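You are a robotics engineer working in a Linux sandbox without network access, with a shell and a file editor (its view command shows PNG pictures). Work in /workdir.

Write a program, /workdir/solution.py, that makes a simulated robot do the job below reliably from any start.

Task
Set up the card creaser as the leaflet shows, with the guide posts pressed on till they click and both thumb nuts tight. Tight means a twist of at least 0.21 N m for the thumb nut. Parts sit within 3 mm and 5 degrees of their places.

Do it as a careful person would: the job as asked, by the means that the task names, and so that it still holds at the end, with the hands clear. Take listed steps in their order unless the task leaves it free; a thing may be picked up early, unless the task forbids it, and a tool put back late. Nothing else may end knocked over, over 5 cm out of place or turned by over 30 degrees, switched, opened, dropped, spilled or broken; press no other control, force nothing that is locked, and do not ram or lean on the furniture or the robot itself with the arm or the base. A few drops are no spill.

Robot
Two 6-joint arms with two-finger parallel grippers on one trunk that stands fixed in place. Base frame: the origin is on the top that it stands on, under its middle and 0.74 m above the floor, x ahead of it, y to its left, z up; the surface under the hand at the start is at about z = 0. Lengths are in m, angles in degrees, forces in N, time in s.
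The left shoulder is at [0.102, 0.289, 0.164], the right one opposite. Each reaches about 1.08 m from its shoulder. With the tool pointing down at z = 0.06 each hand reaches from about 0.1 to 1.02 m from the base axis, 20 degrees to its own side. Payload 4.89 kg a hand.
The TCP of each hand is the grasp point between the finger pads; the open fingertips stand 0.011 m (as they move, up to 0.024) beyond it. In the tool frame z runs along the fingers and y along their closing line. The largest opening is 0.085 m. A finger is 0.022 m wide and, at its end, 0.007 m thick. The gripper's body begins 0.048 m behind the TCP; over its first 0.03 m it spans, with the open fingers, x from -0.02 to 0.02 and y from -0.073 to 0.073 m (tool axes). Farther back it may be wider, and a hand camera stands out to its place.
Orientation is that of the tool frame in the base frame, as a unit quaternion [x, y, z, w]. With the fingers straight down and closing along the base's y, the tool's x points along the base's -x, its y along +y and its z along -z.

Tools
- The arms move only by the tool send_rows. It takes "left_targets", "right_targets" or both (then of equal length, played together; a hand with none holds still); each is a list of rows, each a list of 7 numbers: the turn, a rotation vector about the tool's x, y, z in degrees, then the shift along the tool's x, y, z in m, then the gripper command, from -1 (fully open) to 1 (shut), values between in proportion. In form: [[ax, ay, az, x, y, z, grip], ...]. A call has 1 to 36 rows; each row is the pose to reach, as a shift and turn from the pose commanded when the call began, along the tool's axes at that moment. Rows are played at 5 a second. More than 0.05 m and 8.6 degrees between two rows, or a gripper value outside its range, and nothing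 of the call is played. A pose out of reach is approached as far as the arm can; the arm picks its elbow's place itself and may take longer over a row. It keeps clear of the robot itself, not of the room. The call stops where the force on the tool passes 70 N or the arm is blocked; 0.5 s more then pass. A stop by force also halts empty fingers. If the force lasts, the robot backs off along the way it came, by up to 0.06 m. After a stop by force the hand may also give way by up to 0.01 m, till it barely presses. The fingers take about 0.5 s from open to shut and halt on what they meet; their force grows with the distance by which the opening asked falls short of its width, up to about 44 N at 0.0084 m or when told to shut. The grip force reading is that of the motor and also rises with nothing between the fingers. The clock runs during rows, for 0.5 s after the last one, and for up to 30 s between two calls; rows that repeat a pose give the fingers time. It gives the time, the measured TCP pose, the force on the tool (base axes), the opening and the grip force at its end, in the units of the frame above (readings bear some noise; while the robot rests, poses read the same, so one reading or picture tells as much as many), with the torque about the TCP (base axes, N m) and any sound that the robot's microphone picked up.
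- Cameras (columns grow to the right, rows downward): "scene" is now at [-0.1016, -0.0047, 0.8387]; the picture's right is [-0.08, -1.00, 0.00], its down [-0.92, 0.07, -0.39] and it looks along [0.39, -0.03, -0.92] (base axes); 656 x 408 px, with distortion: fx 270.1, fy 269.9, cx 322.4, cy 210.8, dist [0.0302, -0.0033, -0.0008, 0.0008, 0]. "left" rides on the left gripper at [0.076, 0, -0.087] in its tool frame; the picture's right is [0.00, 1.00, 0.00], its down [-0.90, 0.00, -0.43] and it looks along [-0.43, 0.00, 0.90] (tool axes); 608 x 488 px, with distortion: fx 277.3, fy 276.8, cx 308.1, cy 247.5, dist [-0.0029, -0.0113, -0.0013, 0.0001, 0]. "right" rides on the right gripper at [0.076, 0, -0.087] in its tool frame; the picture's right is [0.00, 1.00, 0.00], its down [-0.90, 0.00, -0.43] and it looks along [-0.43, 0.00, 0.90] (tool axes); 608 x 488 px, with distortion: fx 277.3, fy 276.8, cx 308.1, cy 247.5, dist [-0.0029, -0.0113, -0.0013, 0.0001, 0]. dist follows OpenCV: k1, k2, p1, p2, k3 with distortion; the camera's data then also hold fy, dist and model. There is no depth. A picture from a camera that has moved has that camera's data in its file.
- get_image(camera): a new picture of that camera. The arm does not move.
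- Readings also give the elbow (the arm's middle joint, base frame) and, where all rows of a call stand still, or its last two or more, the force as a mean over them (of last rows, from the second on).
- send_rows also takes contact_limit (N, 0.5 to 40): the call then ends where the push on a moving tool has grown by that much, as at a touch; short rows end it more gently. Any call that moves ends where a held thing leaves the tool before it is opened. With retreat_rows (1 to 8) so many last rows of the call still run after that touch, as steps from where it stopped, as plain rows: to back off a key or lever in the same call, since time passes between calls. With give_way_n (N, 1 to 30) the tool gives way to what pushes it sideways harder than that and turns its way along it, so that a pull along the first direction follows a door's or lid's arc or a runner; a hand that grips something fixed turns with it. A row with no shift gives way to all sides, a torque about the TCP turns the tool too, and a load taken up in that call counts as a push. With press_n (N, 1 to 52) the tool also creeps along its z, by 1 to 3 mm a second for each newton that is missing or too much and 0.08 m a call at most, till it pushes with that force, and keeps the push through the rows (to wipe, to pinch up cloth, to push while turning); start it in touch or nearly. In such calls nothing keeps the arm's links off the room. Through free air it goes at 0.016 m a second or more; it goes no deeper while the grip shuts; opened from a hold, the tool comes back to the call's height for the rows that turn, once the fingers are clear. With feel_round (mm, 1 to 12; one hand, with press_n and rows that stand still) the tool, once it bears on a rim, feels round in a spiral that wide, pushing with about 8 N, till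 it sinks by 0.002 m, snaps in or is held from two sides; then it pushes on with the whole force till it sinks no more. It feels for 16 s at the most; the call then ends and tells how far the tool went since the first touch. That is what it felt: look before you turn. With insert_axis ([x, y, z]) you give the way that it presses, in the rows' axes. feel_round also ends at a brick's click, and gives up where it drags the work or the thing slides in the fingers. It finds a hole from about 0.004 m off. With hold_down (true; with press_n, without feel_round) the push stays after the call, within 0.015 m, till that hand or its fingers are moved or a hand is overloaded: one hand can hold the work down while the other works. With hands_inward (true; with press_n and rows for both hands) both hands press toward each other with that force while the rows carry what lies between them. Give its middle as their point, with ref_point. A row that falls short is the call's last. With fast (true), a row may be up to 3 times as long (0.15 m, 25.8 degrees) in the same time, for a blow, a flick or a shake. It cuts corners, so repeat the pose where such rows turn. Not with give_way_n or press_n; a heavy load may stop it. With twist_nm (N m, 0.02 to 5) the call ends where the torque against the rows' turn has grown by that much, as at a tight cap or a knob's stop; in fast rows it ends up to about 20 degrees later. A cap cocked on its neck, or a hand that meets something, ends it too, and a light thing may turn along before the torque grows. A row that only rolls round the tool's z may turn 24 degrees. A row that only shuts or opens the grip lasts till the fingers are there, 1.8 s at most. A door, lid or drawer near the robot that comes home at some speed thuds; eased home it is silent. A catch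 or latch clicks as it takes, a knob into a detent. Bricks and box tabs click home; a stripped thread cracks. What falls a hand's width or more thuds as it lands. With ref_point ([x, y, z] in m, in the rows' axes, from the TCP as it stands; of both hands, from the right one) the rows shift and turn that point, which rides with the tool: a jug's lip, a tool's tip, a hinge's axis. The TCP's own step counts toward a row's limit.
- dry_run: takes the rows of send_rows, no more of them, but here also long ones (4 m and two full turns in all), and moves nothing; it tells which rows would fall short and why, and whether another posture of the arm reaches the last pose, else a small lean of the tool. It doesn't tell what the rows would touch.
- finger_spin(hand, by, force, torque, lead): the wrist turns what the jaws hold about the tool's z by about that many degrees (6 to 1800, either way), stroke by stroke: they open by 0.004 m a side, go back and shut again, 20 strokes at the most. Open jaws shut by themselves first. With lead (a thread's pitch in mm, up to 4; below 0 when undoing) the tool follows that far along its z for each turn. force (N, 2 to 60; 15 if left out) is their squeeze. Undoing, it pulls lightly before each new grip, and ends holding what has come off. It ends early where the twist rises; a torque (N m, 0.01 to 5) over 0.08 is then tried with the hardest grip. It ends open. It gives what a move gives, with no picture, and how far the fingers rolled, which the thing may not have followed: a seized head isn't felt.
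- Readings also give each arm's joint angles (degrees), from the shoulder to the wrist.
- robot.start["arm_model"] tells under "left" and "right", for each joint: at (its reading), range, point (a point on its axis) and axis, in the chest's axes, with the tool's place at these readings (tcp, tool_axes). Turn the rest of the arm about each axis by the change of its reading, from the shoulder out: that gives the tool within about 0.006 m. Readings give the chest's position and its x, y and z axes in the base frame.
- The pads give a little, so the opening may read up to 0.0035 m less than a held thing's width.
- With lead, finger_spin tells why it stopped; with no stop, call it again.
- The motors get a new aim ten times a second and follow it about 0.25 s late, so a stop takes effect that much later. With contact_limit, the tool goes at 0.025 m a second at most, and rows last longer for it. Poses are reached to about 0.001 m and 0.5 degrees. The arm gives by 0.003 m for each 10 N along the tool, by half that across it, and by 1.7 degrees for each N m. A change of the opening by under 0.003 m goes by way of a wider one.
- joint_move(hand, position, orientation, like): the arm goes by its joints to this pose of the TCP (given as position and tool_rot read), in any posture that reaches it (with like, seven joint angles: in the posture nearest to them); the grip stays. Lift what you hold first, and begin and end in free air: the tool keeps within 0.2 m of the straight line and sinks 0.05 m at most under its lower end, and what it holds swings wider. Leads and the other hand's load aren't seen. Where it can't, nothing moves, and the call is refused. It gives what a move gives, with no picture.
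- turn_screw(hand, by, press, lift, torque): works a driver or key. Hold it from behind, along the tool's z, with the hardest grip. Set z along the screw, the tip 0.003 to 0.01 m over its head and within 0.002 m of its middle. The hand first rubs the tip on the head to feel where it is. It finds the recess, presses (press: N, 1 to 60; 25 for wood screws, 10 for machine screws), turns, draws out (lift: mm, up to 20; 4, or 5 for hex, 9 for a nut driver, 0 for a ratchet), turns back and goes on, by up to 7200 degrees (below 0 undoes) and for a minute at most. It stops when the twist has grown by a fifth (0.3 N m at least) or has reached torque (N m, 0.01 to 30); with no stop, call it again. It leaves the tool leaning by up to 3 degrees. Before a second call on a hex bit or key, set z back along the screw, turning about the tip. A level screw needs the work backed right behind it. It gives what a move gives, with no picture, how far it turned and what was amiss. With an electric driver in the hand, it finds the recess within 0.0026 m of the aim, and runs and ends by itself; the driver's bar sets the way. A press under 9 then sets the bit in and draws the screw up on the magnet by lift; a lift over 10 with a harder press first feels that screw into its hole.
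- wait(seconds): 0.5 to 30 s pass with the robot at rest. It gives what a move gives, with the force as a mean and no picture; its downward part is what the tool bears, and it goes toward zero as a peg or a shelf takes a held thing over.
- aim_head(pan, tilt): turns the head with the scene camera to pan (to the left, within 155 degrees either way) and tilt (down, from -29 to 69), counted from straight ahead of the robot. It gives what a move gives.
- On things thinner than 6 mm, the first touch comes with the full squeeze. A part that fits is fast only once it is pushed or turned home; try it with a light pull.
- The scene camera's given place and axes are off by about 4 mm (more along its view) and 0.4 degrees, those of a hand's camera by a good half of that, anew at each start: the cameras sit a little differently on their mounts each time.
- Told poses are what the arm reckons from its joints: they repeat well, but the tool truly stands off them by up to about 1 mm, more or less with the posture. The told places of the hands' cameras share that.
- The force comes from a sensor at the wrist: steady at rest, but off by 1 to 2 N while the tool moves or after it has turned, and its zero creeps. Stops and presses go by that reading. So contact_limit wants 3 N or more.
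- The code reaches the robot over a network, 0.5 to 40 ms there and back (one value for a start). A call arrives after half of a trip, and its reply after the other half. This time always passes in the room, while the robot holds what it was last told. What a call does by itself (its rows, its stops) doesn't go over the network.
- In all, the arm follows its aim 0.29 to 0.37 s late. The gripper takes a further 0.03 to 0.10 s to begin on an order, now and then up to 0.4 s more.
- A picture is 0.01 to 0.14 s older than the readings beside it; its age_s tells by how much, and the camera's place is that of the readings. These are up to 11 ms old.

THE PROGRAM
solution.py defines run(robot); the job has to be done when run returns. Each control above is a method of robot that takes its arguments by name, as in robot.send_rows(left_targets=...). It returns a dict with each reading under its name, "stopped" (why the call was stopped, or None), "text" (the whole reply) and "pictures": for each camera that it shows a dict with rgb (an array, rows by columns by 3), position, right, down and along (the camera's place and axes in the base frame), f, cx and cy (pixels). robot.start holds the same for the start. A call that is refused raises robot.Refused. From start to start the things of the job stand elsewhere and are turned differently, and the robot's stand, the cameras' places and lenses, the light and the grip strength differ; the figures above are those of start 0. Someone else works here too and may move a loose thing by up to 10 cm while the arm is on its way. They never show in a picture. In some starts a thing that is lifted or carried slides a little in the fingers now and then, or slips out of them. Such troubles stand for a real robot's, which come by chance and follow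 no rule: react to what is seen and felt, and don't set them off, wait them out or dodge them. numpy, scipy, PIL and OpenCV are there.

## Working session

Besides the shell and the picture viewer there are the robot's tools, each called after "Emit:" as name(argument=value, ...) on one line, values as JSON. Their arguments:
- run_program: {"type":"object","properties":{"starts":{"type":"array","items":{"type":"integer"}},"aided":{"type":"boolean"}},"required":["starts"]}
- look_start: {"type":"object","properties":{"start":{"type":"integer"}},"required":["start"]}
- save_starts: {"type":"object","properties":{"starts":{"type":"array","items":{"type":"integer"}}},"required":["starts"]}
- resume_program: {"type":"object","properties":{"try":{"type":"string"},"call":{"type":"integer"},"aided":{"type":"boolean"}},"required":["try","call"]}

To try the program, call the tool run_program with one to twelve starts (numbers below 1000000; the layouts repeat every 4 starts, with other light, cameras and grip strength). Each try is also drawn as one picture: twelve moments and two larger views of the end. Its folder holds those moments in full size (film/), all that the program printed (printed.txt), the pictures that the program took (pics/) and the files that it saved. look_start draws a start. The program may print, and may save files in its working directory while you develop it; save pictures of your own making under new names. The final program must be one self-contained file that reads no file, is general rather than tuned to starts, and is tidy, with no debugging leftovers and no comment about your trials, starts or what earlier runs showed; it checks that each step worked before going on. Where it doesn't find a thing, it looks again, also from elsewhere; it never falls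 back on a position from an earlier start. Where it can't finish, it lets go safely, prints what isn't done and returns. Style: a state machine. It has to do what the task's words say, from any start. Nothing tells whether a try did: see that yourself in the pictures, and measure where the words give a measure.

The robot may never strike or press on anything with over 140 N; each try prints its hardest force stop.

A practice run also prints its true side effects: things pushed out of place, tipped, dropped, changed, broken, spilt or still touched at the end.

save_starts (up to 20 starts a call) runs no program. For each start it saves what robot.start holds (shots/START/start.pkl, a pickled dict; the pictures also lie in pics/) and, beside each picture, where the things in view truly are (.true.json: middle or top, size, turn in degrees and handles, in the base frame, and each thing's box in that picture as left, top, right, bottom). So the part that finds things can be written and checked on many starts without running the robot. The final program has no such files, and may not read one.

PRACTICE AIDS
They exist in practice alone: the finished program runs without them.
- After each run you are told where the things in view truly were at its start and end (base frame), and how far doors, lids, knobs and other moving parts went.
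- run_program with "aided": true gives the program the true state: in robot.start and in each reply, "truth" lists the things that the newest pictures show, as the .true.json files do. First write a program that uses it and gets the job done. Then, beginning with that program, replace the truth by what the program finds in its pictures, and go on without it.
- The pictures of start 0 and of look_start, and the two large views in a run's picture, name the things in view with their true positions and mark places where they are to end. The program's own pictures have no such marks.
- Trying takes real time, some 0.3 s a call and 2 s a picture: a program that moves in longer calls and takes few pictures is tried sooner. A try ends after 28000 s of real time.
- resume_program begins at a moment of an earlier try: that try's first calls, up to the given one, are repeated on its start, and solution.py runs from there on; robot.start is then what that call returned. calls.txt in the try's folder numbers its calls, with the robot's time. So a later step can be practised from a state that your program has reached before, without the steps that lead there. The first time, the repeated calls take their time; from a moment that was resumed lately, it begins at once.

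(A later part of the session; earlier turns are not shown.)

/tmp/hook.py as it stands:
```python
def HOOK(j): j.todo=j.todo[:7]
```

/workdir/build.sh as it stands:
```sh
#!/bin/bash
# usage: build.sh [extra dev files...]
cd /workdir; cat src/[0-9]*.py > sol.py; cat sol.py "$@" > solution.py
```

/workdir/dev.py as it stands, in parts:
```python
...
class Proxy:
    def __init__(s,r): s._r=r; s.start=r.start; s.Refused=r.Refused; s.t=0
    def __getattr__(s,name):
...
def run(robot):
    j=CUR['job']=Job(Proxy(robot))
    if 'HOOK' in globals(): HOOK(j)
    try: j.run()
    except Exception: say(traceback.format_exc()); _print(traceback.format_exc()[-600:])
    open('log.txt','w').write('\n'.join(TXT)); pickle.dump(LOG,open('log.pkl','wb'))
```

Emit:
run_program(starts=[20,21,22,23,24,25,26,27], aided=true)

```text
start 20: the program ran to its end; ended at 2 s after 1 calls; force stops 0; side effects: none; picture: runs/010_start20/film.png
truly, at the start (base frame, m): red spacer middle [0.313, 0.21, 0.019], turned -97.0 degrees; ridged wheel middle [0.114, 0.239, 0.007], turned -68.0 degrees; blue spacer middle [0.338, 0.328, 0.034], turned -90.0 degrees; ridged wheel middle [0.276, 0.272, 0.007], turned -84.0 degrees; yellow spacer middle [0.361, 0.061, 0.009], turned -104.0 degrees; red spacer middle [0.084, -0.046, 0.019], turned -122.0 degrees; grooved wheel middle [0.068, -0.119, 0.007], turned -103.0 degrees; blue spacer middle [0.301, -0.308, 0.034], turned -114.0 degrees; grooved wheel middle [0.216, -0.203, 0.007], turned -121.0 degrees; yellow spacer middle [0.295, -0.111, 0.009], turned -122.0 degrees; card guide middle [0.44, 0.124, 0.023], turned -105.0 degrees; bridge bar middle [0.424, -0.14, 0.006], turned -115.0 degrees; guide post middle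 [0.199, 0.246, 0.024], turned -89.0 degrees; guide post middle [0.343, -0.232, 0.024], turned -93.0 degrees; thumb nut middle [0.12, -0.213, 0.009], turned -70.0 degrees; leaflet middle [0.646, -0.035, 0.133], turned -93.0 degrees
truly, at the end (base frame, m): red spacer middle [0.313, 0.21, 0.019], turned -97.0 degrees; ridged wheel middle [0.114, 0.239, 0.007], turned -68.0 degrees; blue spacer middle [0.338, 0.328, 0.034], turned -90.0 degrees; ridged wheel middle [0.276, 0.272, 0.007], turned -84.0 degrees; yellow spacer middle [0.361, 0.061, 0.009], turned -104.0 degrees; red spacer middle [0.084, -0.046, 0.019], turned -122.0 degrees; grooved wheel middle [0.068, -0.119, 0.007], turned -103.0 degrees; blue spacer middle [0.301, -0.308, 0.034], turned -114.0 degrees; grooved wheel middle [0.216, -0.203, 0.007], turned -121.0 degrees; yellow spacer middle [0.295, -0.111, 0.009], turned -122.0 degrees; card guide middle [0.44, 0.124, 0.023], turned -105.0 degrees; bridge bar middle [0.424, -0.14, 0.006], turned -115.0 degrees; guide post middle [0.199, 0.246, 0.024], turned -89.0 degrees; guide post middle [0.343, -0.232, 0.024], turned -93.0 degrees; thumb nut middle [0.12, -0.213, 0.009], turned -70.0 degrees; leaflet middle [0.646, -0.035, 0.133], turned -93.0 degrees
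   ~~~~~~~~~~^^^^^^^^^^
  File "solution.py", line 736, in route
    if all(map(self.may_reach, way[1:] + goals)) and self.can_follow(way + goals):
                                                     ~~~~~~~~~~~~~~~^^^^^^^^^^^^^
  File "solution.py", line 743, in can_follow
    return "every row is in reach" in self.robot.dry_run(**self.rows(poses))["text"]
                                      ~~~~~~~~~~~~~~~~~~^^^^^^^^^^^^^^^^^^^^
  File "solution.py", line 1324, in call
    s.n=getattr(s,'n',0)+1
        ~~~~~~~~~~~~~~~~^~
TypeError: unsupported operand type(s) for +: 'function' and 'int'

start 21: the program ran to its end; ended at 2 s after 1 calls; force stops 0; side effects: none; picture: runs/010_start21/film.png
truly, at the start (base frame, m): red spacer middle [0.068, 0.1, 0.019], turned -100.0 degrees; ridged wheel middle [0.104, 0.166, 0.007], turned -80.0 degrees; blue spacer middle [0.381, 0.35, 0.034], turned -64.0 degrees; ridged wheel middle [0.27, 0.277, 0.007], turned -93.0 degrees; yellow spacer middle [0.184, 0.181, 0.009], turned -125.0 degrees; red spacer middle [0.089, -0.028, 0.019], turned -100.0 degrees; grooved wheel middle [0.084, -0.103, 0.007], turned -63.0 degrees; blue spacer middle [0.258, -0.3, 0.034], turned -89.0 degrees; grooved wheel middle [0.352, -0.162, 0.007], turned -90.0 degrees; yellow spacer middle [0.214, -0.148, 0.009], turned -117.0 degrees; card guide middle [0.416, 0.189, 0.023], turned -69.0 degrees; bridge bar middle [0.363, -0.021, 0.006], turned -114.0 degrees; guide post middle [0.321, 0.373, 0.024], turned -60.0 degrees; guide post middle [0.265, -0.199, 0.024], turned -129.0 degrees; thumb nut middle [0.17, -0.295, 0.009], turned -69.0 degrees; leaflet middle [0.599, 0.123, 0.133], turned -77.0 degrees
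truly, at the end (base frame, m): red spacer middle [0.068, 0.1, 0.019], turned -100.0 degrees; ridged wheel middle [0.104, 0.166, 0.007], turned -80.0 degrees; blue spacer middle [0.381, 0.35, 0.034], turned -64.0 degrees; ridged wheel middle [0.27, 0.277, 0.007], turned -93.0 degrees; yellow spacer middle [0.184, 0.181, 0.009], turned -125.0 degrees; red spacer middle [0.089, -0.028, 0.019], turned -100.0 degrees; grooved wheel middle [0.084, -0.103, 0.007], turned -63.0 degrees; blue spacer middle [0.258, -0.3, 0.034], turned -89.0 degrees; grooved wheel middle [0.352, -0.162, 0.007], turned -90.0 degrees; yellow spacer middle [0.214, -0.148, 0.009], turned -117.0 degrees; card guide middle [0.416, 0.189, 0.023], turned -69.0 degrees; bridge bar middle [0.363, -0.021, 0.006], turned -114.0 degrees; guide post middle [0.321, 0.373, 0.024], turned -60.0 degrees; guide post middle [0.265, -0.199, 0.024], turned -129.0 degrees; thumb nut middle [0.17, -0.295, 0.009], turned -69.0 degrees; leaflet middle [0.599, 0.123, 0.133], turned -77.0 degrees
   ~~~~~~~~~~^^^^^^^^^^
  File "solution.py", line 736, in route
    if all(map(self.may_reach, way[1:] + goals)) and self.can_follow(way + goals):
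                                                     ~~~~~~~~~~~~~~~^^^^^^^^^^^^^
  File "solution.py", line 743, in can_follow
    return "every row is in reach" in self.robot.dry_run(**self.rows(poses))["text"]
                                      ~~~~~~~~~~~~~~~~~~^^^^^^^^^^^^^^^^^^^^
  File "solution.py", line 1324, in call
    s.n=getattr(s,'n',0)+1
        ~~~~~~~~~~~~~~~~^~
TypeError: unsupported operand type(s) for +: 'function' and 'int'

start 22: the program ran to its end; ended at 2 s after 1 calls; force stops 0; side effects: none; picture: runs/010_start22/film.png
truly, at the start (base frame, m): red spacer middle [0.085, 0.085, 0.019], turned -66.0 degrees; ridged wheel middle [0.176, 0.276, 0.007], turned -90.0 degrees; blue spacer middle [0.37, 0.298, 0.034], turned -90.0 degrees; ridged wheel middle [0.264, 0.291, 0.007], turned -92.0 degrees; yellow spacer middle [0.324, 0.198, 0.009], turned -91.0 degrees; red spacer middle [0.065, -0.058, 0.019], turned -115.0 degrees; grooved wheel middle [0.099, -0.135, 0.007], turned -116.0 degrees; blue spacer middle [0.361, -0.195, 0.034], turned -70.0 degrees; grooved wheel middle [0.32, -0.12, 0.007], turned -102.0 degrees; yellow spacer middle [0.239, -0.096, 0.009], turned -88.0 degrees; card guide middle [0.405, 0.119, 0.023], turned -71.0 degrees; bridge bar middle [0.403, -0.04, 0.006], turned -121.0 degrees; guide post middle [0.201, 0.224, 0.024], turned -78.0 degrees; guide post middle [0.294, -0.236, 0.024], turned -67.0 degrees; thumb nut middle [0.2, -0.24, 0.009], turned -95.0 degrees; leaflet middle [0.636, 0.163, 0.133], turned -93.0 degrees
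truly, at the end (base frame, m): red spacer middle [0.085, 0.085, 0.019], turned -66.0 degrees; ridged wheel middle [0.176, 0.276, 0.007], turned -90.0 degrees; blue spacer middle [0.37, 0.298, 0.034], turned -90.0 degrees; ridged wheel middle [0.264, 0.291, 0.007], turned -92.0 degrees; yellow spacer middle [0.324, 0.198, 0.009], turned -91.0 degrees; red spacer middle [0.065, -0.058, 0.019], turned -115.0 degrees; grooved wheel middle [0.099, -0.135, 0.007], turned -116.0 degrees; blue spacer middle [0.361, -0.195, 0.034], turned -70.0 degrees; grooved wheel middle [0.32, -0.12, 0.007], turned -102.0 degrees; yellow spacer middle [0.239, -0.096, 0.009], turned -88.0 degrees; card guide middle [0.405, 0.119, 0.023], turned -71.0 degrees; bridge bar middle [0.403, -0.04, 0.006], turned -121.0 degrees; guide post middle [0.201, 0.224, 0.024], turned -78.0 degrees; guide post middle [0.294, -0.236, 0.024], turned -67.0 degrees; thumb nut middle [0.2, -0.24, 0.009], turned -95.0 degrees; leaflet middle [0.636, 0.163, 0.133], turned -93.0 degrees
   ~~~~~~~~~~^^^^^^^^^^
  File "solution.py", line 736, in route
    if all(map(self.may_reach, way[1:] + goals)) and self.can_follow(way + goals):
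                                                     ~~~~~~~~~~~~~~~^^^^^^^^^^^^^
  File "solution.py", line 743, in can_follow
    return "every row is in reach" in self.robot.dry_run(**self.rows(poses))["text"]
                                      ~~~~~~~~~~~~~~~~~~^^^^^^^^^^^^^^^^^^^^
  File "solution.py", line 1324, in call
    s.n=getattr(s,'n',0)+1
        ~~~~~~~~~~~~~~~~^~
TypeError: unsupported operand type(s) for +: 'function' and 'int'

start 23: the program ran to its end; ended at 2 s after 1 calls; force stops 0; side effects: none; picture: runs/010_start23/film.png
truly, at the start (base frame, m): red spacer middle [0.127, 0.088, 0.019], turned -67.0 degrees; ridged wheel middle [0.084, 0.188, 0.007], turned -62.0 degrees; blue spacer middle [0.353, 0.39, 0.034], turned -88.0 degrees; ridged wheel middle [0.2, 0.272, 0.007], turned -118.0 degrees; yellow spacer middle [0.27, 0.175, 0.009], turned -79.0 degrees; red spacer middle [0.116, -0.048, 0.019], turned -86.0 degrees; grooved wheel middle [0.173, -0.208, 0.007], turned -108.0 degrees; blue spacer middle [0.399, -0.277, 0.034], turned -122.0 degrees; grooved wheel middle [0.267, -0.179, 0.007], turned -61.0 degrees; yellow spacer middle [0.283, -0.1, 0.009], turned -75.0 degrees; card guide middle [0.356, 0.156, 0.023], turned -70.0 degrees; bridge bar middle [0.424, -0.034, 0.006], turned -119.0 degrees; guide post middle [0.421, 0.246, 0.024], turned -121.0 degrees; thumb nut middle [0.171, 0.345, 0.009], turned -102.0 degrees; guide post middle [0.35, -0.218, 0.024], turned -93.0 degrees; thumb nut middle [0.106, -0.203, 0.009], turned -104.0 degrees
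truly, at the end (base frame, m): red spacer middle [0.127, 0.088, 0.019], turned -67.0 degrees; ridged wheel middle [0.084, 0.188, 0.007], turned -62.0 degrees; blue spacer middle [0.353, 0.39, 0.034], turned -88.0 degrees; ridged wheel middle [0.2, 0.272, 0.007], turned -118.0 degrees; yellow spacer middle [0.27, 0.175, 0.009], turned -79.0 degrees; red spacer middle [0.116, -0.048, 0.019], turned -86.0 degrees; grooved wheel middle [0.173, -0.208, 0.007], turned -108.0 degrees; blue spacer middle [0.399, -0.277, 0.034], turned -122.0 degrees; grooved wheel middle [0.267, -0.179, 0.007], turned -61.0 degrees; yellow spacer middle [0.283, -0.1, 0.009], turned -75.0 degrees; card guide middle [0.356, 0.156, 0.023], turned -70.0 degrees; bridge bar middle [0.424, -0.034, 0.006], turned -119.0 degrees; guide post middle [0.421, 0.246, 0.024], turned -121.0 degrees; thumb nut middle [0.171, 0.345, 0.009], turned -102.0 degrees; guide post middle [0.35, -0.218, 0.024], turned -93.0 degrees; thumb nut middle [0.106, -0.203, 0.009], turned -104.0 degrees
   ~~~~~~~~~~^^^^^^^^^^
  File "solution.py", line 736, in route
    if all(map(self.may_reach, way[1:] + goals)) and self.can_follow(way + goals):
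                                                     ~~~~~~~~~~~~~~~^^^^^^^^^^^^^
  File "solution.py", line 743, in can_follow
    return "every row is in reach" in self.robot.dry_run(**self.rows(poses))["text"]
                                      ~~~~~~~~~~~~~~~~~~^^^^^^^^^^^^^^^^^^^^
  File "solution.py", line 1324, in call
    s.n=getattr(s,'n',0)+1
        ~~~~~~~~~~~~~~~~^~
TypeError: unsupported operand type(s) for +: 'function' and 'int'

start 24: the program ran to its end; ended at 2 s after 1 calls; force stops 0; side effects: none; picture: runs/010_start24/film.png
truly, at the start (base frame, m): red spacer middle [0.313, 0.21, 0.019], turned -97.0 degrees; ridged wheel middle [0.114, 0.239, 0.007], turned -68.0 degrees; blue spacer middle [0.338, 0.328, 0.034], turned -90.0 degrees; ridged wheel middle [0.276, 0.272, 0.007], turned -84.0 degrees; yellow spacer middle [0.361, 0.061, 0.009], turned -104.0 degrees; red spacer middle [0.084, -0.046, 0.019], turned -122.0 degrees; grooved wheel middle [0.068, -0.119, 0.007], turned -103.0 degrees; blue spacer middle [0.301, -0.308, 0.034], turned -114.0 degrees; grooved wheel middle [0.216, -0.203, 0.007], turned -121.0 degrees; yellow spacer middle [0.295, -0.111, 0.009], turned -122.0 degrees; card guide middle [0.44, 0.124, 0.023], turned -105.0 degrees; bridge bar middle [0.424, -0.14, 0.006], turned -115.0 degrees; guide post middle [0.199, 0.246, 0.024], turned -89.0 degrees; guide post middle [0.343, -0.232, 0.024], turned -93.0 degrees; thumb nut middle [0.12, -0.213, 0.009], turned -70.0 degrees; leaflet middle [0.646, -0.035, 0.133], turned -93.0 degrees
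truly, at the end (base frame, m): red spacer middle [0.313, 0.21, 0.019], turned -97.0 degrees; ridged wheel middle [0.114, 0.239, 0.007], turned -68.0 degrees; blue spacer middle [0.338, 0.328, 0.034], turned -90.0 degrees; ridged wheel middle [0.276, 0.272, 0.007], turned -84.0 degrees; yellow spacer middle [0.361, 0.061, 0.009], turned -104.0 degrees; red spacer middle [0.084, -0.046, 0.019], turned -122.0 degrees; grooved wheel middle [0.068, -0.119, 0.007], turned -103.0 degrees; blue spacer middle [0.301, -0.308, 0.034], turned -114.0 degrees; grooved wheel middle [0.216, -0.203, 0.007], turned -121.0 degrees; yellow spacer middle [0.295, -0.111, 0.009], turned -122.0 degrees; card guide middle [0.44, 0.124, 0.023], turned -105.0 degrees; bridge bar middle [0.424, -0.14, 0.006], turned -115.0 degrees; guide post middle [0.199, 0.246, 0.024], turned -89.0 degrees; guide post middle [0.343, -0.232, 0.024], turned -93.0 degrees; thumb nut middle [0.12, -0.213, 0.009], turned -70.0 degrees; leaflet middle [0.646, -0.035, 0.133], turned -93.0 degrees
   ~~~~~~~~~~^^^^^^^^^^
  File "solution.py", line 736, in route
    if all(map(self.may_reach, way[1:] + goals)) and self.can_follow(way + goals):
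                                                     ~~~~~~~~~~~~~~~^^^^^^^^^^^^^
  File "solution.py", line 743, in can_follow
    return "every row is in reach" in self.robot.dry_run(**self.rows(poses))["text"]
                                      ~~~~~~~~~~~~~~~~~~^^^^^^^^^^^^^^^^^^^^
  File "solution.py", line 1324, in call
    s.n=getattr(s,'n',0)+1
        ~~~~~~~~~~~~~~~~^~
TypeError: unsupported operand type(s) for +: 'function' and 'int'

start 25: the program ran to its end; ended at 2 s after 1 calls; force stops 0; side effects: none; picture: runs/010_start25/film.png
truly, at the start (base frame, m): red spacer middle [0.068, 0.1, 0.019], turned -100.0 degrees; ridged wheel middle [0.104, 0.166, 0.007], turned -80.0 degrees; blue spacer middle [0.381, 0.35, 0.034], turned -64.0 degrees; ridged wheel middle [0.27, 0.277, 0.007], turned -93.0 degrees; yellow spacer middle [0.184, 0.181, 0.009], turned -125.0 degrees; red spacer middle [0.089, -0.028, 0.019], turned -100.0 degrees; grooved wheel middle [0.084, -0.103, 0.007], turned -63.0 degrees; blue spacer middle [0.258, -0.3, 0.034], turned -89.0 degrees; grooved wheel middle [0.352, -0.162, 0.007], turned -90.0 degrees; yellow spacer middle [0.214, -0.148, 0.009], turned -117.0 degrees; card guide middle [0.416, 0.189, 0.023], turned -69.0 degrees; bridge bar middle [0.363, -0.021, 0.006], turned -114.0 degrees; guide post middle [0.321, 0.373, 0.024], turned -60.0 degrees; guide post middle [0.265, -0.199, 0.024], turned -129.0 degrees; thumb nut middle [0.17, -0.295, 0.009], turned -69.0 degrees; leaflet middle [0.599, 0.123, 0.133], turned -77.0 degrees
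truly, at the end (base frame, m): red spacer middle [0.068, 0.1, 0.019], turned -100.0 degrees; ridged wheel middle [0.104, 0.166, 0.007], turned -80.0 degrees; blue spacer middle [0.381, 0.35, 0.034], turned -64.0 degrees; ridged wheel middle [0.27, 0.277, 0.007], turned -93.0 degrees; yellow spacer middle [0.184, 0.181, 0.009], turned -125.0 degrees; red spacer middle [0.089, -0.028, 0.019], turned -100.0 degrees; grooved wheel middle [0.084, -0.103, 0.007], turned -63.0 degrees; blue spacer middle [0.258, -0.3, 0.034], turned -89.0 degrees; grooved wheel middle [0.352, -0.162, 0.007], turned -90.0 degrees; yellow spacer middle [0.214, -0.148, 0.009], turned -117.0 degrees; card guide middle [0.416, 0.189, 0.023], turned -69.0 degrees; bridge bar middle [0.363, -0.021, 0.006], turned -114.0 degrees; guide post middle [0.321, 0.373, 0.024], turned -60.0 degrees; guide post middle [0.265, -0.199, 0.024], turned -129.0 degrees; thumb nut middle [0.17, -0.295, 0.009], turned -69.0 degrees; leaflet middle [0.599, 0.123, 0.133], turned -77.0 degrees
   ~~~~~~~~~~^^^^^^^^^^
  File "solution.py", line 736, in route
    if all(map(self.may_reach, way[1:] + goals)) and self.can_follow(way + goals):
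                                                     ~~~~~~~~~~~~~~~^^^^^^^^^^^^^
  File "solution.py", line 743, in can_follow
    return "every row is in reach" in self.robot.dry_run(**self.rows(poses))["text"]
                                      ~~~~~~~~~~~~~~~~~~^^^^^^^^^^^^^^^^^^^^
  File "solution.py", line 1324, in call
    s.n=getattr(s,'n',0)+1
        ~~~~~~~~~~~~~~~~^~
TypeError: unsupported operand type(s) for +: 'function' and 'int'

start 26: the program ran to its end; ended at 2 s after 1 calls; force stops 0; side effects: none; picture: runs/010_start26/film.png
truly, at the start (base frame, m): red spacer middle [0.085, 0.085, 0.019], turned -66.0 degrees; ridged wheel middle [0.176, 0.276, 0.007], turned -90.0 degrees; blue spacer middle [0.37, 0.298, 0.034], turned -90.0 degrees; ridged wheel middle [0.264, 0.291, 0.007], turned -92.0 degrees; yellow spacer middle [0.324, 0.198, 0.009], turned -91.0 degrees; red spacer middle [0.065, -0.058, 0.019], turned -115.0 degrees; grooved wheel middle [0.099, -0.135, 0.007], turned -116.0 degrees; blue spacer middle [0.361, -0.195, 0.034], turned -70.0 degrees; grooved wheel middle [0.32, -0.12, 0.007], turned -102.0 degrees; yellow spacer middle [0.239, -0.096, 0.009], turned -88.0 degrees; card guide middle [0.405, 0.119, 0.023], turned -71.0 degrees; bridge bar middle [0.403, -0.04, 0.006], turned -121.0 degrees; guide post middle [0.201, 0.224, 0.024], turned -78.0 degrees; guide post middle [0.294, -0.236, 0.024], turned -67.0 degrees; thumb nut middle [0.2, -0.24, 0.009], turned -95.0 degrees; leaflet middle [0.636, 0.163, 0.133], turned -93.0 degrees
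truly, at the end (base frame, m): red spacer middle [0.085, 0.085, 0.019], turned -66.0 degrees; ridged wheel middle [0.176, 0.276, 0.007], turned -90.0 degrees; blue spacer middle [0.37, 0.298, 0.034], turned -90.0 degrees; ridged wheel middle [0.264, 0.291, 0.007], turned -92.0 degrees; yellow spacer middle [0.324, 0.198, 0.009], turned -91.0 degrees; red spacer middle [0.065, -0.058, 0.019], turned -115.0 degrees; grooved wheel middle [0.099, -0.135, 0.007], turned -116.0 degrees; blue spacer middle [0.361, -0.195, 0.034], turned -70.0 degrees; grooved wheel middle [0.32, -0.12, 0.007], turned -102.0 degrees; yellow spacer middle [0.239, -0.096, 0.009], turned -88.0 degrees; card guide middle [0.405, 0.119, 0.023], turned -71.0 degrees; bridge bar middle [0.403, -0.04, 0.006], turned -121.0 degrees; guide post middle [0.201, 0.224, 0.024], turned -78.0 degrees; guide post middle [0.294, -0.236, 0.024], turned -67.0 degrees; thumb nut middle [0.2, -0.24, 0.009], turned -95.0 degrees; leaflet middle [0.636, 0.163, 0.133], turned -93.0 degrees
   ~~~~~~~~~~^^^^^^^^^^
  File "solution.py", line 736, in route
    if all(map(self.may_reach, way[1:] + goals)) and self.can_follow(way + goals):
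                                                     ~~~~~~~~~~~~~~~^^^^^^^^^^^^^
  File "solution.py", line 743, in can_follow
    return "every row is in reach" in self.robot.dry_run(**self.rows(poses))["text"]
                                      ~~~~~~~~~~~~~~~~~~^^^^^^^^^^^^^^^^^^^^
  File "solution.py", line 1324, in call
    s.n=getattr(s,'n',0)+1
        ~~~~~~~~~~~~~~~~^~
TypeError: unsupported operand type(s) for +: 'function' and 'int'

start 27: the program ran to its end; ended at 2 s after 1 calls; force stops 0; side effects: none; picture: runs/010_start27/film.png
truly, at the start (base frame, m): red spacer middle [0.127, 0.088, 0.019], turned -67.0 degrees; ridged wheel middle [0.084, 0.188, 0.007], turned -62.0 degrees; blue spacer middle [0.353, 0.39, 0.034], turned -88.0 degrees; ridged wheel middle [0.2, 0.272, 0.007], turned -118.0 degrees; yellow spacer middle [0.27, 0.175, 0.009], turned -79.0 degrees; red spacer middle [0.116, -0.048, 0.019], turned -86.0 degrees; grooved wheel middle [0.173, -0.207, 0.007], turned -108.0 degrees; blue spacer middle [0.399, -0.277, 0.034], turned -122.0 degrees; grooved wheel middle [0.267, -0.179, 0.007], turned -61.0 degrees; yellow spacer middle [0.283, -0.1, 0.009], turned -75.0 degrees; card guide middle [0.356, 0.157, 0.023], turned -70.0 degrees; bridge bar middle [0.424, -0.034, 0.006], turned -119.0 degrees; guide post middle [0.421, 0.246, 0.024], turned -120.0 degrees; guide post middle [0.35, -0.218, 0.024], turned -93.0 degrees; thumb nut middle [0.106, -0.203, 0.009], turned -104.0 degrees; leaflet middle [0.626, -0.049, 0.133], turned -92.0 degrees
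truly, at the end (base frame, m): red spacer middle [0.127, 0.088, 0.019], turned -67.0 degrees; ridged wheel middle [0.084, 0.188, 0.007], turned -62.0 degrees; blue spacer middle [0.353, 0.39, 0.034], turned -88.0 degrees; ridged wheel middle [0.2, 0.272, 0.007], turned -118.0 degrees; yellow spacer middle [0.27, 0.175, 0.009], turned -79.0 degrees; red spacer middle [0.116, -0.048, 0.019], turned -86.0 degrees; grooved wheel middle [0.173, -0.207, 0.007], turned -108.0 degrees; blue spacer middle [0.399, -0.277, 0.034], turned -122.0 degrees; grooved wheel middle [0.267, -0.179, 0.007], turned -61.0 degrees; yellow spacer middle [0.283, -0.1, 0.009], turned -75.0 degrees; card guide middle [0.356, 0.157, 0.023], turned -70.0 degrees; bridge bar middle [0.424, -0.034, 0.006], turned -119.0 degrees; guide post middle [0.421, 0.246, 0.024], turned -120.0 degrees; guide post middle [0.35, -0.218, 0.024], turned -93.0 degrees; thumb nut middle [0.106, -0.203, 0.009], turned -104.0 degrees; leaflet middle [0.626, -0.049, 0.133], turned -92.0 degrees
   ~~~~~~~~~~^^^^^^^^^^
  File "solution.py", line 736, in route
    if all(map(self.may_reach, way[1:] + goals)) and self.can_follow(way + goals):
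                                                     ~~~~~~~~~~~~~~~^^^^^^^^^^^^^
  File "solution.py", line 743, in can_follow
    return "every row is in reach" in self.robot.dry_run(**self.rows(poses))["text"]
                                      ~~~~~~~~~~~~~~~~~~^^^^^^^^^^^^^^^^^^^^
  File "solution.py", line 1324, in call
    s.n=getattr(s,'n',0)+1
        ~~~~~~~~~~~~~~~~^~
TypeError: unsupported operand type(s) for +: 'function' and 'int'
```

```bash
cd /workdir && sed -i "s/s.n=getattr(s,'n',0)+1/s.n+=1/; s/s.Refused=r.Refused; s.t=0/s.Refused=r.Refused; s.t=0; s.n=0/; s/_print(traceback.format_exc()\[-600:\])/_print(traceback.format_exc()[-120:])/" dev.py && sed -i 's/^def print(\*a): .*/def print(*a):\n    say(">>",*a)\n    if not str(a[0]).endswith(": done"): _print(str(a[0])[:90])/' dev.py && echo 'def HOOK(j): j.todo=j.todo[:4]' > /tmp/hook.py && ./build.sh dev.py /tmp/hook.py && python3 -c "import solution"; rm -rf runs/010_*
```

```text
(no output)
```

Emit:
run_program(starts=[20], aided=true)

```text
start 20: the program ran to its end; ended at 148 s after 123 calls; force stops 0; side effects: none; picture: runs/011_start20/film.png
truly, at the start (base frame, m): red spacer middle [0.313, 0.21, 0.019], turned -97.0 degrees; ridged wheel middle [0.114, 0.239, 0.007], turned -68.0 degrees; blue spacer middle [0.338, 0.328, 0.034], turned -90.0 degrees; ridged wheel middle [0.276, 0.272, 0.007], turned -84.0 degrees; yellow spacer middle [0.361, 0.061, 0.009], turned -104.0 degrees; red spacer middle [0.084, -0.046, 0.019], turned -122.0 degrees; grooved wheel middle [0.068, -0.119, 0.007], turned -103.0 degrees; blue spacer middle [0.301, -0.308, 0.034], turned -114.0 degrees; grooved wheel middle [0.216, -0.203, 0.007], turned -121.0 degrees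; yellow spacer middle [0.295, -0.111, 0.009], turned -122.0 degrees; card guide middle [0.44, 0.124, 0.023], turned -105.0 degrees; bridge bar middle [0.424, -0.14, 0.006], turned -115.0 degrees; guide post middle [0.199, 0.246, 0.024], turned -89.0 degrees; guide post middle [0.343, -0.232, 0.024], turned -93.0 degrees; thumb nut middle [0.12, -0.213, 0.009], turned -70.0 degrees; leaflet middle [0.646, -0.035, 0.133], turned -93.0 degrees
truly, at the end (base frame, m): red spacer middle [0.313, 0.21, 0.019], turned -97.0 degrees; ridged wheel middle [0.114, 0.239, 0.007], turned -68.0 degrees; blue spacer middle [0.338, 0.328, 0.034], turned -90.0 degrees; ridged wheel middle [0.276, 0.272, 0.007], turned -84.0 degrees; yellow spacer middle [0.361, 0.061, 0.009], turned -104.0 degrees; red spacer middle [0.084, -0.046, 0.019], turned -122.0 degrees; grooved wheel middle [0.068, -0.119, 0.007], turned -103.0 degrees; blue spacer middle [0.301, -0.308, 0.034], turned -114.0 degrees; grooved wheel middle [0.216, -0.203, 0.007], turned -121.0 degrees; yellow spacer middle [0.295, -0.111, 0.009], turned -122.0 degrees; card guide middle [0.44, 0.124, 0.023], turned -105.0 degrees; bridge bar middle [0.424, -0.14, 0.006], turned -115.0 degrees; guide post middle [0.199, 0.246, 0.024], turned -89.0 degrees; thumb nut middle [0.19, 0.333, 0.009], turned -66.0 degrees; guide post middle [0.343, -0.232, 0.024], turned -93.0 degrees; thumb nut middle [0.12, -0.213, 0.009], turned -70.0 degrees
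not done: guide post on the black side, guide post on the amber side, card guide, red spac
```

```bash
cd /workdir && wc -l src/*.py && ls runs | tail -5 && cut -c1-220 runs/011_start20/log.txt | head -150
```

```text
  155 src/10_shapes.py
  164 src/20_things.py
  129 src/30_view.py
  158 src/40_find.py
  162 src/50_arm.py
   61 src/60_table.py
  478 src/70_job.py
 1307 total
008_start6
008_start7
008_start8
009_start0
011_start20
== locate_plate guide post on the black side 0
== calibrate_hands guide post on the black side 0
  #2 4.3 r 11  [0.4253, -0.4104, 0.3796] yaw -19.9 tilt 0.1 F [0.5, -0.7, -0.9] Tz 0.01 w 0.0851 
  #4 7.7 l 14  [0.2539, 0.0533, 0.2349] yaw 90.2 tilt 0.3 F [3.8, -5.3, 1.5] Tz -0.03 w 0.0851 
  #6 pic 0
  #8 12.2 l 14  [0.2535, 0.0532, 0.2349] yaw 0.2 tilt 0.4 F [0.1, -0.3, 0.0] Tz 0.02 w 0.0851 
  #10 pic 1
  #12 16.6 l 14  [0.2541, 0.0529, 0.2353] yaw -89.7 tilt 0.1 F [-2.9, 4.7, -1.2] Tz 0.07 w 0.0851 
  #14 pic 2
  #16 21.1 l 14  [0.2538, 0.0523, 0.2352] yaw 179.9 tilt 0.2 F [-4.3, 6.2, -2.1] Tz 0.09 w 0.0851 
  #18 pic 3
  dry: left hand would fall short: row 8, 9, 10 (row 8: joint 6 at its end (1 is at the shoulder); short by 0.015 m and 157.0 degrees; another posture of the
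  dry: left hand would fall short: row 8, 9, 10, 11, 12 (row 8: joint 6 at its end (1 is at the shoulder); short by 0.003 m and 128.0 degrees; another postur
  dry: left hand would fall short: row 8, 9 (row 8: joint 6 at its end (1 is at the shoulder); short by 0.017 m and 174.0 degrees; another posture of the arm
  dry: left hand would fall short: row 8, 9, 10, 11 (row 8: joint 6 at its end (1 is at the shoulder); short by 0.004 m and 145.0 degrees; another posture of
    map blue spacer [0.3394 0.3284 0.034 ] 0 0 0.90 0.45
    map card guide [0.4409 0.1241 0.0225] 76 0 0.79 0.37
    map guide post [ 0.343  -0.2348  0.024 ] 0 0 0.75 0.49
    map yellow spacer [0.3608 0.0598 0.009 ] 0 0 0.98 0.32
    map yellow spacer [ 0.2942 -0.1116  0.009 ] 0 0 0.95 0.36
    map red spacer [0.3131 0.21   0.0185] 0 0 0.95 0.36
    map red spacer [ 0.0824 -0.0462  0.0185] 0 0 0.95 0.42
    map ridged wheel [0.2757 0.2715 0.007 ] 0 0 0.92 0.39
    map grooved wheel [ 0.2155 -0.2033  0.007 ] 0 0 0.90 0.43
    map thumb nut [ 0.1185 -0.2148  0.0085] 0 0 0.79 0.47
    map thumb nut [0.1895 0.3332 0.0085] 0 0 0.70 0.45
    map ridged wheel [0.1209 0.2352 0.007 ] 0 0 0.69 0.42
    map guide post [0.1988 0.2456 0.024 ] 0 0 0.62 0.40
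    plate left [0.2452 0.0498 0.    ] -0.11 [-0.0004 -0.0011 -0.0006]
== calibrate_hands guide post on the black side 0
  dry: left hand would fall short: row 8, 9 (row 8: joint 6 at its end (1 is at the shoulder); short by 0.034 m and 180.0 degrees; another posture of the arm
  dry: left hand would fall short: row 8, 9, 10, 11, 12, 13 (row 8: joint 6 at its end (1 is at the shoulder); short by 0.004 m and 125.0 degrees; another po
  #25 41.2 l 30  [0.4256, 0.4102, 0.3807] yaw 20.0 tilt 0.2 F [0.5, -1.7, 0.8] Tz 0.01 w 0.0851 
  #27 44.6 r 14  [0.245, 0.0497, 0.2348] yaw -90.0 tilt 0.2 F [2.1, -2.9, -3.9] Tz 0.08 w 0.0851 
  #29 pic 4
  #31 49.0 r 14  [0.2453, 0.0497, 0.2346] yaw -0.2 tilt 0.3 F [-0.3, -0.9, 0.1] Tz 0.0 w 0.0851 
  #33 pic 5
  #35 53.5 r 14  [0.2459, 0.0501, 0.2353] yaw 89.8 tilt 0.4 F [-2.6, 2.7, 4.2] Tz -0.08 w 0.0851 
  #37 pic 6
  #39 57.9 r 14  [0.245, 0.0498, 0.2349] yaw -179.9 tilt 0.1 F [-4.2, 3.6, 5.4] Tz -0.11 w 0.0851 
  #41 pic 7
  dry: right hand would fall short: row 8, 9, 10, 11, 12 (row 8: joint 6 at its end (1 is at the shoulder); short by 0.012 m and 141.0 degrees; another postu
  dry: right hand would fall short: row 8, 9, 10, 11, 12, 13, 14, 15 (row 8: joint 6 at its end (1 is at the shoulder); short by 0.004 m and 126.0 degrees; a
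  dry: right hand would fall short: row 8, 9, 10 (row 8: joint 6 at its end (1 is at the shoulder); short by 0.014 m and 140.0 degrees; another posture of th
  dry: right hand would fall short: row 8, 9, 10, 11, 12 (row 8: joint 6 at its end (1 is at the shoulder); short by 0.004 m and 119.0 degrees; another postu
  dry: right hand would fall short: row 8, 9 (row 8: joint 6 at its end (1 is at the shoulder); short by 0.016 m and 157.0 degrees; another posture of the ar
  dry: right hand would fall short: row 8, 9, 10, 11 (row 8: joint 6 at its end (1 is at the shoulder); short by 0.004 m and 137.0 degrees; another posture o
    map guide post [ 0.3433 -0.2342  0.024 ] 0 0 0.58 0.47
    map blue spacer [0.3391 0.3284 0.034 ] 0 0 0.87 0.49
    map card guide [0.4411 0.1239 0.0225] 75 0 0.68 0.41
    map guide post [0.1986 0.246  0.024 ] 0 0 0.55 0.43
    map yellow spacer [0.3607 0.0592 0.009 ] 0 0 0.98 0.33
    map red spacer [0.3127 0.2093 0.0185] 0 0 0.95 0.36
    map red spacer [ 0.0826 -0.047   0.0185] 0 0 0.95 0.42
    map yellow spacer [ 0.2945 -0.1124  0.009 ] 0 0 0.95 0.37
    map grooved wheel [ 0.2153 -0.2053  0.007 ] 0 0 0.92 0.43
    map ridged wheel [0.2754 0.2702 0.007 ] 0 0 0.90 0.40
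    map ridged wheel [0.1142 0.2374 0.007 ] 0 0 0.77 0.43
    map thumb nut [ 0.1192 -0.2153  0.0085] 0 0 0.68 0.47
    map thumb nut [0.1892 0.3323 0.0085] 0 0 0.68 0.45
    plate right [0.2449 0.049  0.    ] -0.05 [ 0.0029 -0.0019 -0.0058]
    plate left [0.2452 0.0498 0.    ] -0.11 [-0.0004 -0.0011 -0.0006]
== calibrate_hands guide post on the black side 0
    map guide post [ 0.3433 -0.2342  0.024 ] 0 0 0.58 0.47
    map blue spacer [0.3391 0.3284 0.034 ] 0 0 0.87 0.49
    map card guide [0.4411 0.1239 0.0225] 75 0 0.68 0.41
    map guide post [0.1986 0.246  0.024 ] 0 0 0.55 0.43
    map yellow spacer [0.3607 0.0592 0.009 ] 0 0 0.98 0.33
    map red spacer [0.3127 0.2093 0.0185] 0 0 0.95 0.36
    map red spacer [ 0.0826 -0.047   0.0185] 0 0 0.95 0.42
    map yellow spacer [ 0.2945 -0.1124  0.009 ] 0 0 0.95 0.37
    map grooved wheel [ 0.2153 -0.2053  0.007 ] 0 0 0.92 0.43
    map ridged wheel [0.2754 0.2702 0.007 ] 0 0 0.90 0.40
    map ridged wheel [0.1142 0.2374 0.007 ] 0 0 0.77 0.43
    map thumb nut [ 0.1192 -0.2153  0.0085] 0 0 0.68 0.47
    map thumb nut [0.1892 0.3323 0.0085] 0 0 0.68 0.45
    plate right [0.2449 0.049  0.    ] -0.05 [ 0.0029 -0.0019 -0.0058]
    plate left [0.2452 0.0498 0.    ] -0.11 [-0.0004 -0.0011 -0.0006]
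== choose guide post on the black side 0
== approach guide post on the black side 1
  part [ 0.3433 -0.2342  0.024 ] tilt 0 0.58
  #49 74.8 r 16  [0.3441, -0.2343, 0.1158] yaw 90.0 tilt 0.3 F [-2.9, 2.3, 4.2] Tz -0.07 w 0.0363 
== aim guide post on the black side 1
  part [ 0.3433 -0.2342  0.024 ] tilt 0 0.58
  #51 pic 8
== pick guide post on the black side 1
  part [ 0.3417 -0.2333  0.024 ] tilt 0 0.71
  #53 76.9 r 1  [0.3417, -0.2329, 0.1147] yaw 90.2 tilt 0.4 F [-2.5, 2.4, 4.3] Tz -0.07 w 0.0363 
  #54 80.3 r 14 {'contact_limit': 5} [0.3411, -0.233, 0.045] yaw 89.6 tilt 0.5 F [-0.3, 0.1, -0.1] Tz 0.0 w 0.0363 
  #56 pic 9
  JUDGE 0.00 [-0.015   0.0931  0.    ] [0.68 1.  ] [0.8  0.02 0.03]
  #57 82.3 r 2  [0.3418, -0.2332, 0.1155] yaw 90.2 tilt 0.3 F [-0.1, 0.1, -0.4] Tz -0.01 w 0.0363 
== aim guide post on the black side 2
  part [ 0.3417 -0.2333  0.024 ] tilt 0 0.71
  #59 pic 10
== pick guide post on the black side 2
  part [ 0.3418 -0.233   0.024 ] tilt 0 0.76
  #61 84.5 r 1  [0.3428, -0.2326, 0.1153] yaw 90.2 tilt 0.3 F [0.1, 0.0, -0.4] Tz -0.01 w 0.0363 
  #62 87.9 r 14 {'contact_limit': 5} [0.341, -0.2329, 0.0448] yaw 89.6 tilt 0.4 F [-0.3, 0.1, 0.3] Tz 0.02 w 0.0363 
  #64 pic 11
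  JUDGE 0.00 [-0.0715 -0.3777  0.    ] [0.68 1.  ] [0.79 0.01 0.04]
  #65 89.9 r 2  [0.342, -0.2326, 0.1155] yaw 90.2 tilt 0.3 F [-0.2, -0.1, -0.3] Tz 0.0 w 0.0363 
== aim guide post on the black side 3
  part [ 0.3418 -0.233   0.024 ] tilt 0 0.76
  #67 pic 12
== pick guide post on the black side 3
  part [ 0.3415 -0.2331  0.024 ] tilt 0 0.67
  #69 92.0 r 1  [0.3419, -0.2335, 0.1152] yaw 90.1 tilt 0.4 F [0.0, 0.0, -0.4] Tz 0.01 w 0.0363 
  #70 95.5 r 14 {'contact_limit': 5} [0.3416, -0.2335, 0.0454] yaw 90.1 tilt 0.1 F [0.2, 0.0, 0.4] Tz -0.01 w 0.0363 
  #72 pic 13
  JUDGE 0.00 [ 0.236  -0.3016  0.    ] [0.69 1.  ] [0.81 0.01 0.02]
  #73 97.5 r 2  [0.3414, -0.2326, 0.115] yaw 90.2 tilt 0.1 F [-0.6, 0.5, 0.0] Tz -0.01 w 0.0363 
== aim guide post on the black side 4
  part [ 0.3415 -0.2331  0.024 ] tilt 0 0.67
  #75 pic 14
== pick guide post on the black side 4
  part [ 0.3419 -0.2331  0.024 ] tilt 0 0.81
  #77 99.7 r 1  [0.3413, -0.2336, 0.1147] yaw 89.6 tilt 0.4 F [0.1, 0.3, 0.2] Tz 0.01 w 0.0363 
  #78 103.1 r 14 {'contact_limit': 5} [0.3423, -0.2329, 0.0457] yaw 90.1 tilt 0.3 F [-0.4, 0.1, 0.1] Tz 0.0 w 0.0363 
  #80 pic 15
  JUDGE 0.00 [-0.4437  0.1056  0.    ] [0.72 1.  ] [0.8  0.01 0.03]
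  #81 105.2 r 2  [0.3427, -0.2329, 0.1152] yaw 90.0 tilt 0.2 F [-0.1, -0.4, 0.1] Tz -0.03 w 0.0363 
== aim guide post on the black side 5
  part [ 0.3419 -0.2331  0.024 ] tilt 0 0.81
  #83 pic 16
== pick guide post on the black side 5
  part [ 0.3417 -0.2329  0.024 ] tilt 0 0.66
  #85 107.3 r 1  [0.3413, -0.2331, 0.1148] yaw 90.1 tilt 0.3 F [-0.2, -0.3, 0.2] Tz -0.01 w 0.0363 
  #86 110.8 r 14 {'contact_limit': 5} [0.3422, -0.2331, 0.0457] yaw 90.1 tilt 0.3 F [0.0, 0.3, 0.2] Tz 0.01 w 0.0363 
  #88 pic 17
  JUDGE 0.00 [-0.0946 -0.2519  0.    ] [0.73 1.  ] [0.8  0.01 0.03]
  #89 112.8 r 2  [0.3415, -0.2329, 0.1147] yaw 90.0 tilt 0.4 F [-0.1, 0.2, -0.1] Tz 0.0 w 0.0363 
== aim guide post on the black side 6
  part [ 0.3417 -0.2329  0.024 ] tilt 0 0.66
  #91 pic 18
== pick guide post on the black side 6
  part [ 0.3416 -0.2328  0.024 ] tilt 0 0.66
  #93 115.0 r 1  [0.3417, -0.2329, 0.1147] yaw 90.0 tilt 0.5 F [-0.2, 0.3, -0.3] Tz 0.0 w 0.0363 
  #94 118.4 r 14 {'contact_limit': 5} [0.3419, -0.2332, 0.0455] yaw 90.2 tilt 0.3 F [0.4, 0.0, 0.4] Tz 0.01 w 0.0363 
  #96 pic 19
  JUDGE 0.00 [ 0.2311 -0.4433  0.    ] [0.7 1. ] [0.8  0.01 0.04]
  #97 120.5 r 2  [0.3417, -0.2324, 0.1159] yaw 89.5 tilt 0.2 F [0.3, 0.2, 0.1] Tz -0.02 w 0.0363 
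== aim guide post on the black side 7
  part [ 0.3416 -0.2328  0.024 ] tilt 0 0.66
  #99 pic 20
== pick guide post on the black side 7
  part [ 0.3418 -0.233   0.024 ] tilt 0 0.78
  #101 122.7 r 1  [0.3414, -0.2333, 0.1143] yaw 90.0 tilt 0.1 F [0.2, 0.0, 0.2] Tz 0.0 w 0.0363 
  #102 126.1 r 14 {'contact_limit': 5} [0.3418, -0.2322, 0.0457] yaw 90.0 tilt 0.1 F [0.1, -0.3, 0.3] Tz 0.02 w 0.0363 
  #104 pic 21
```

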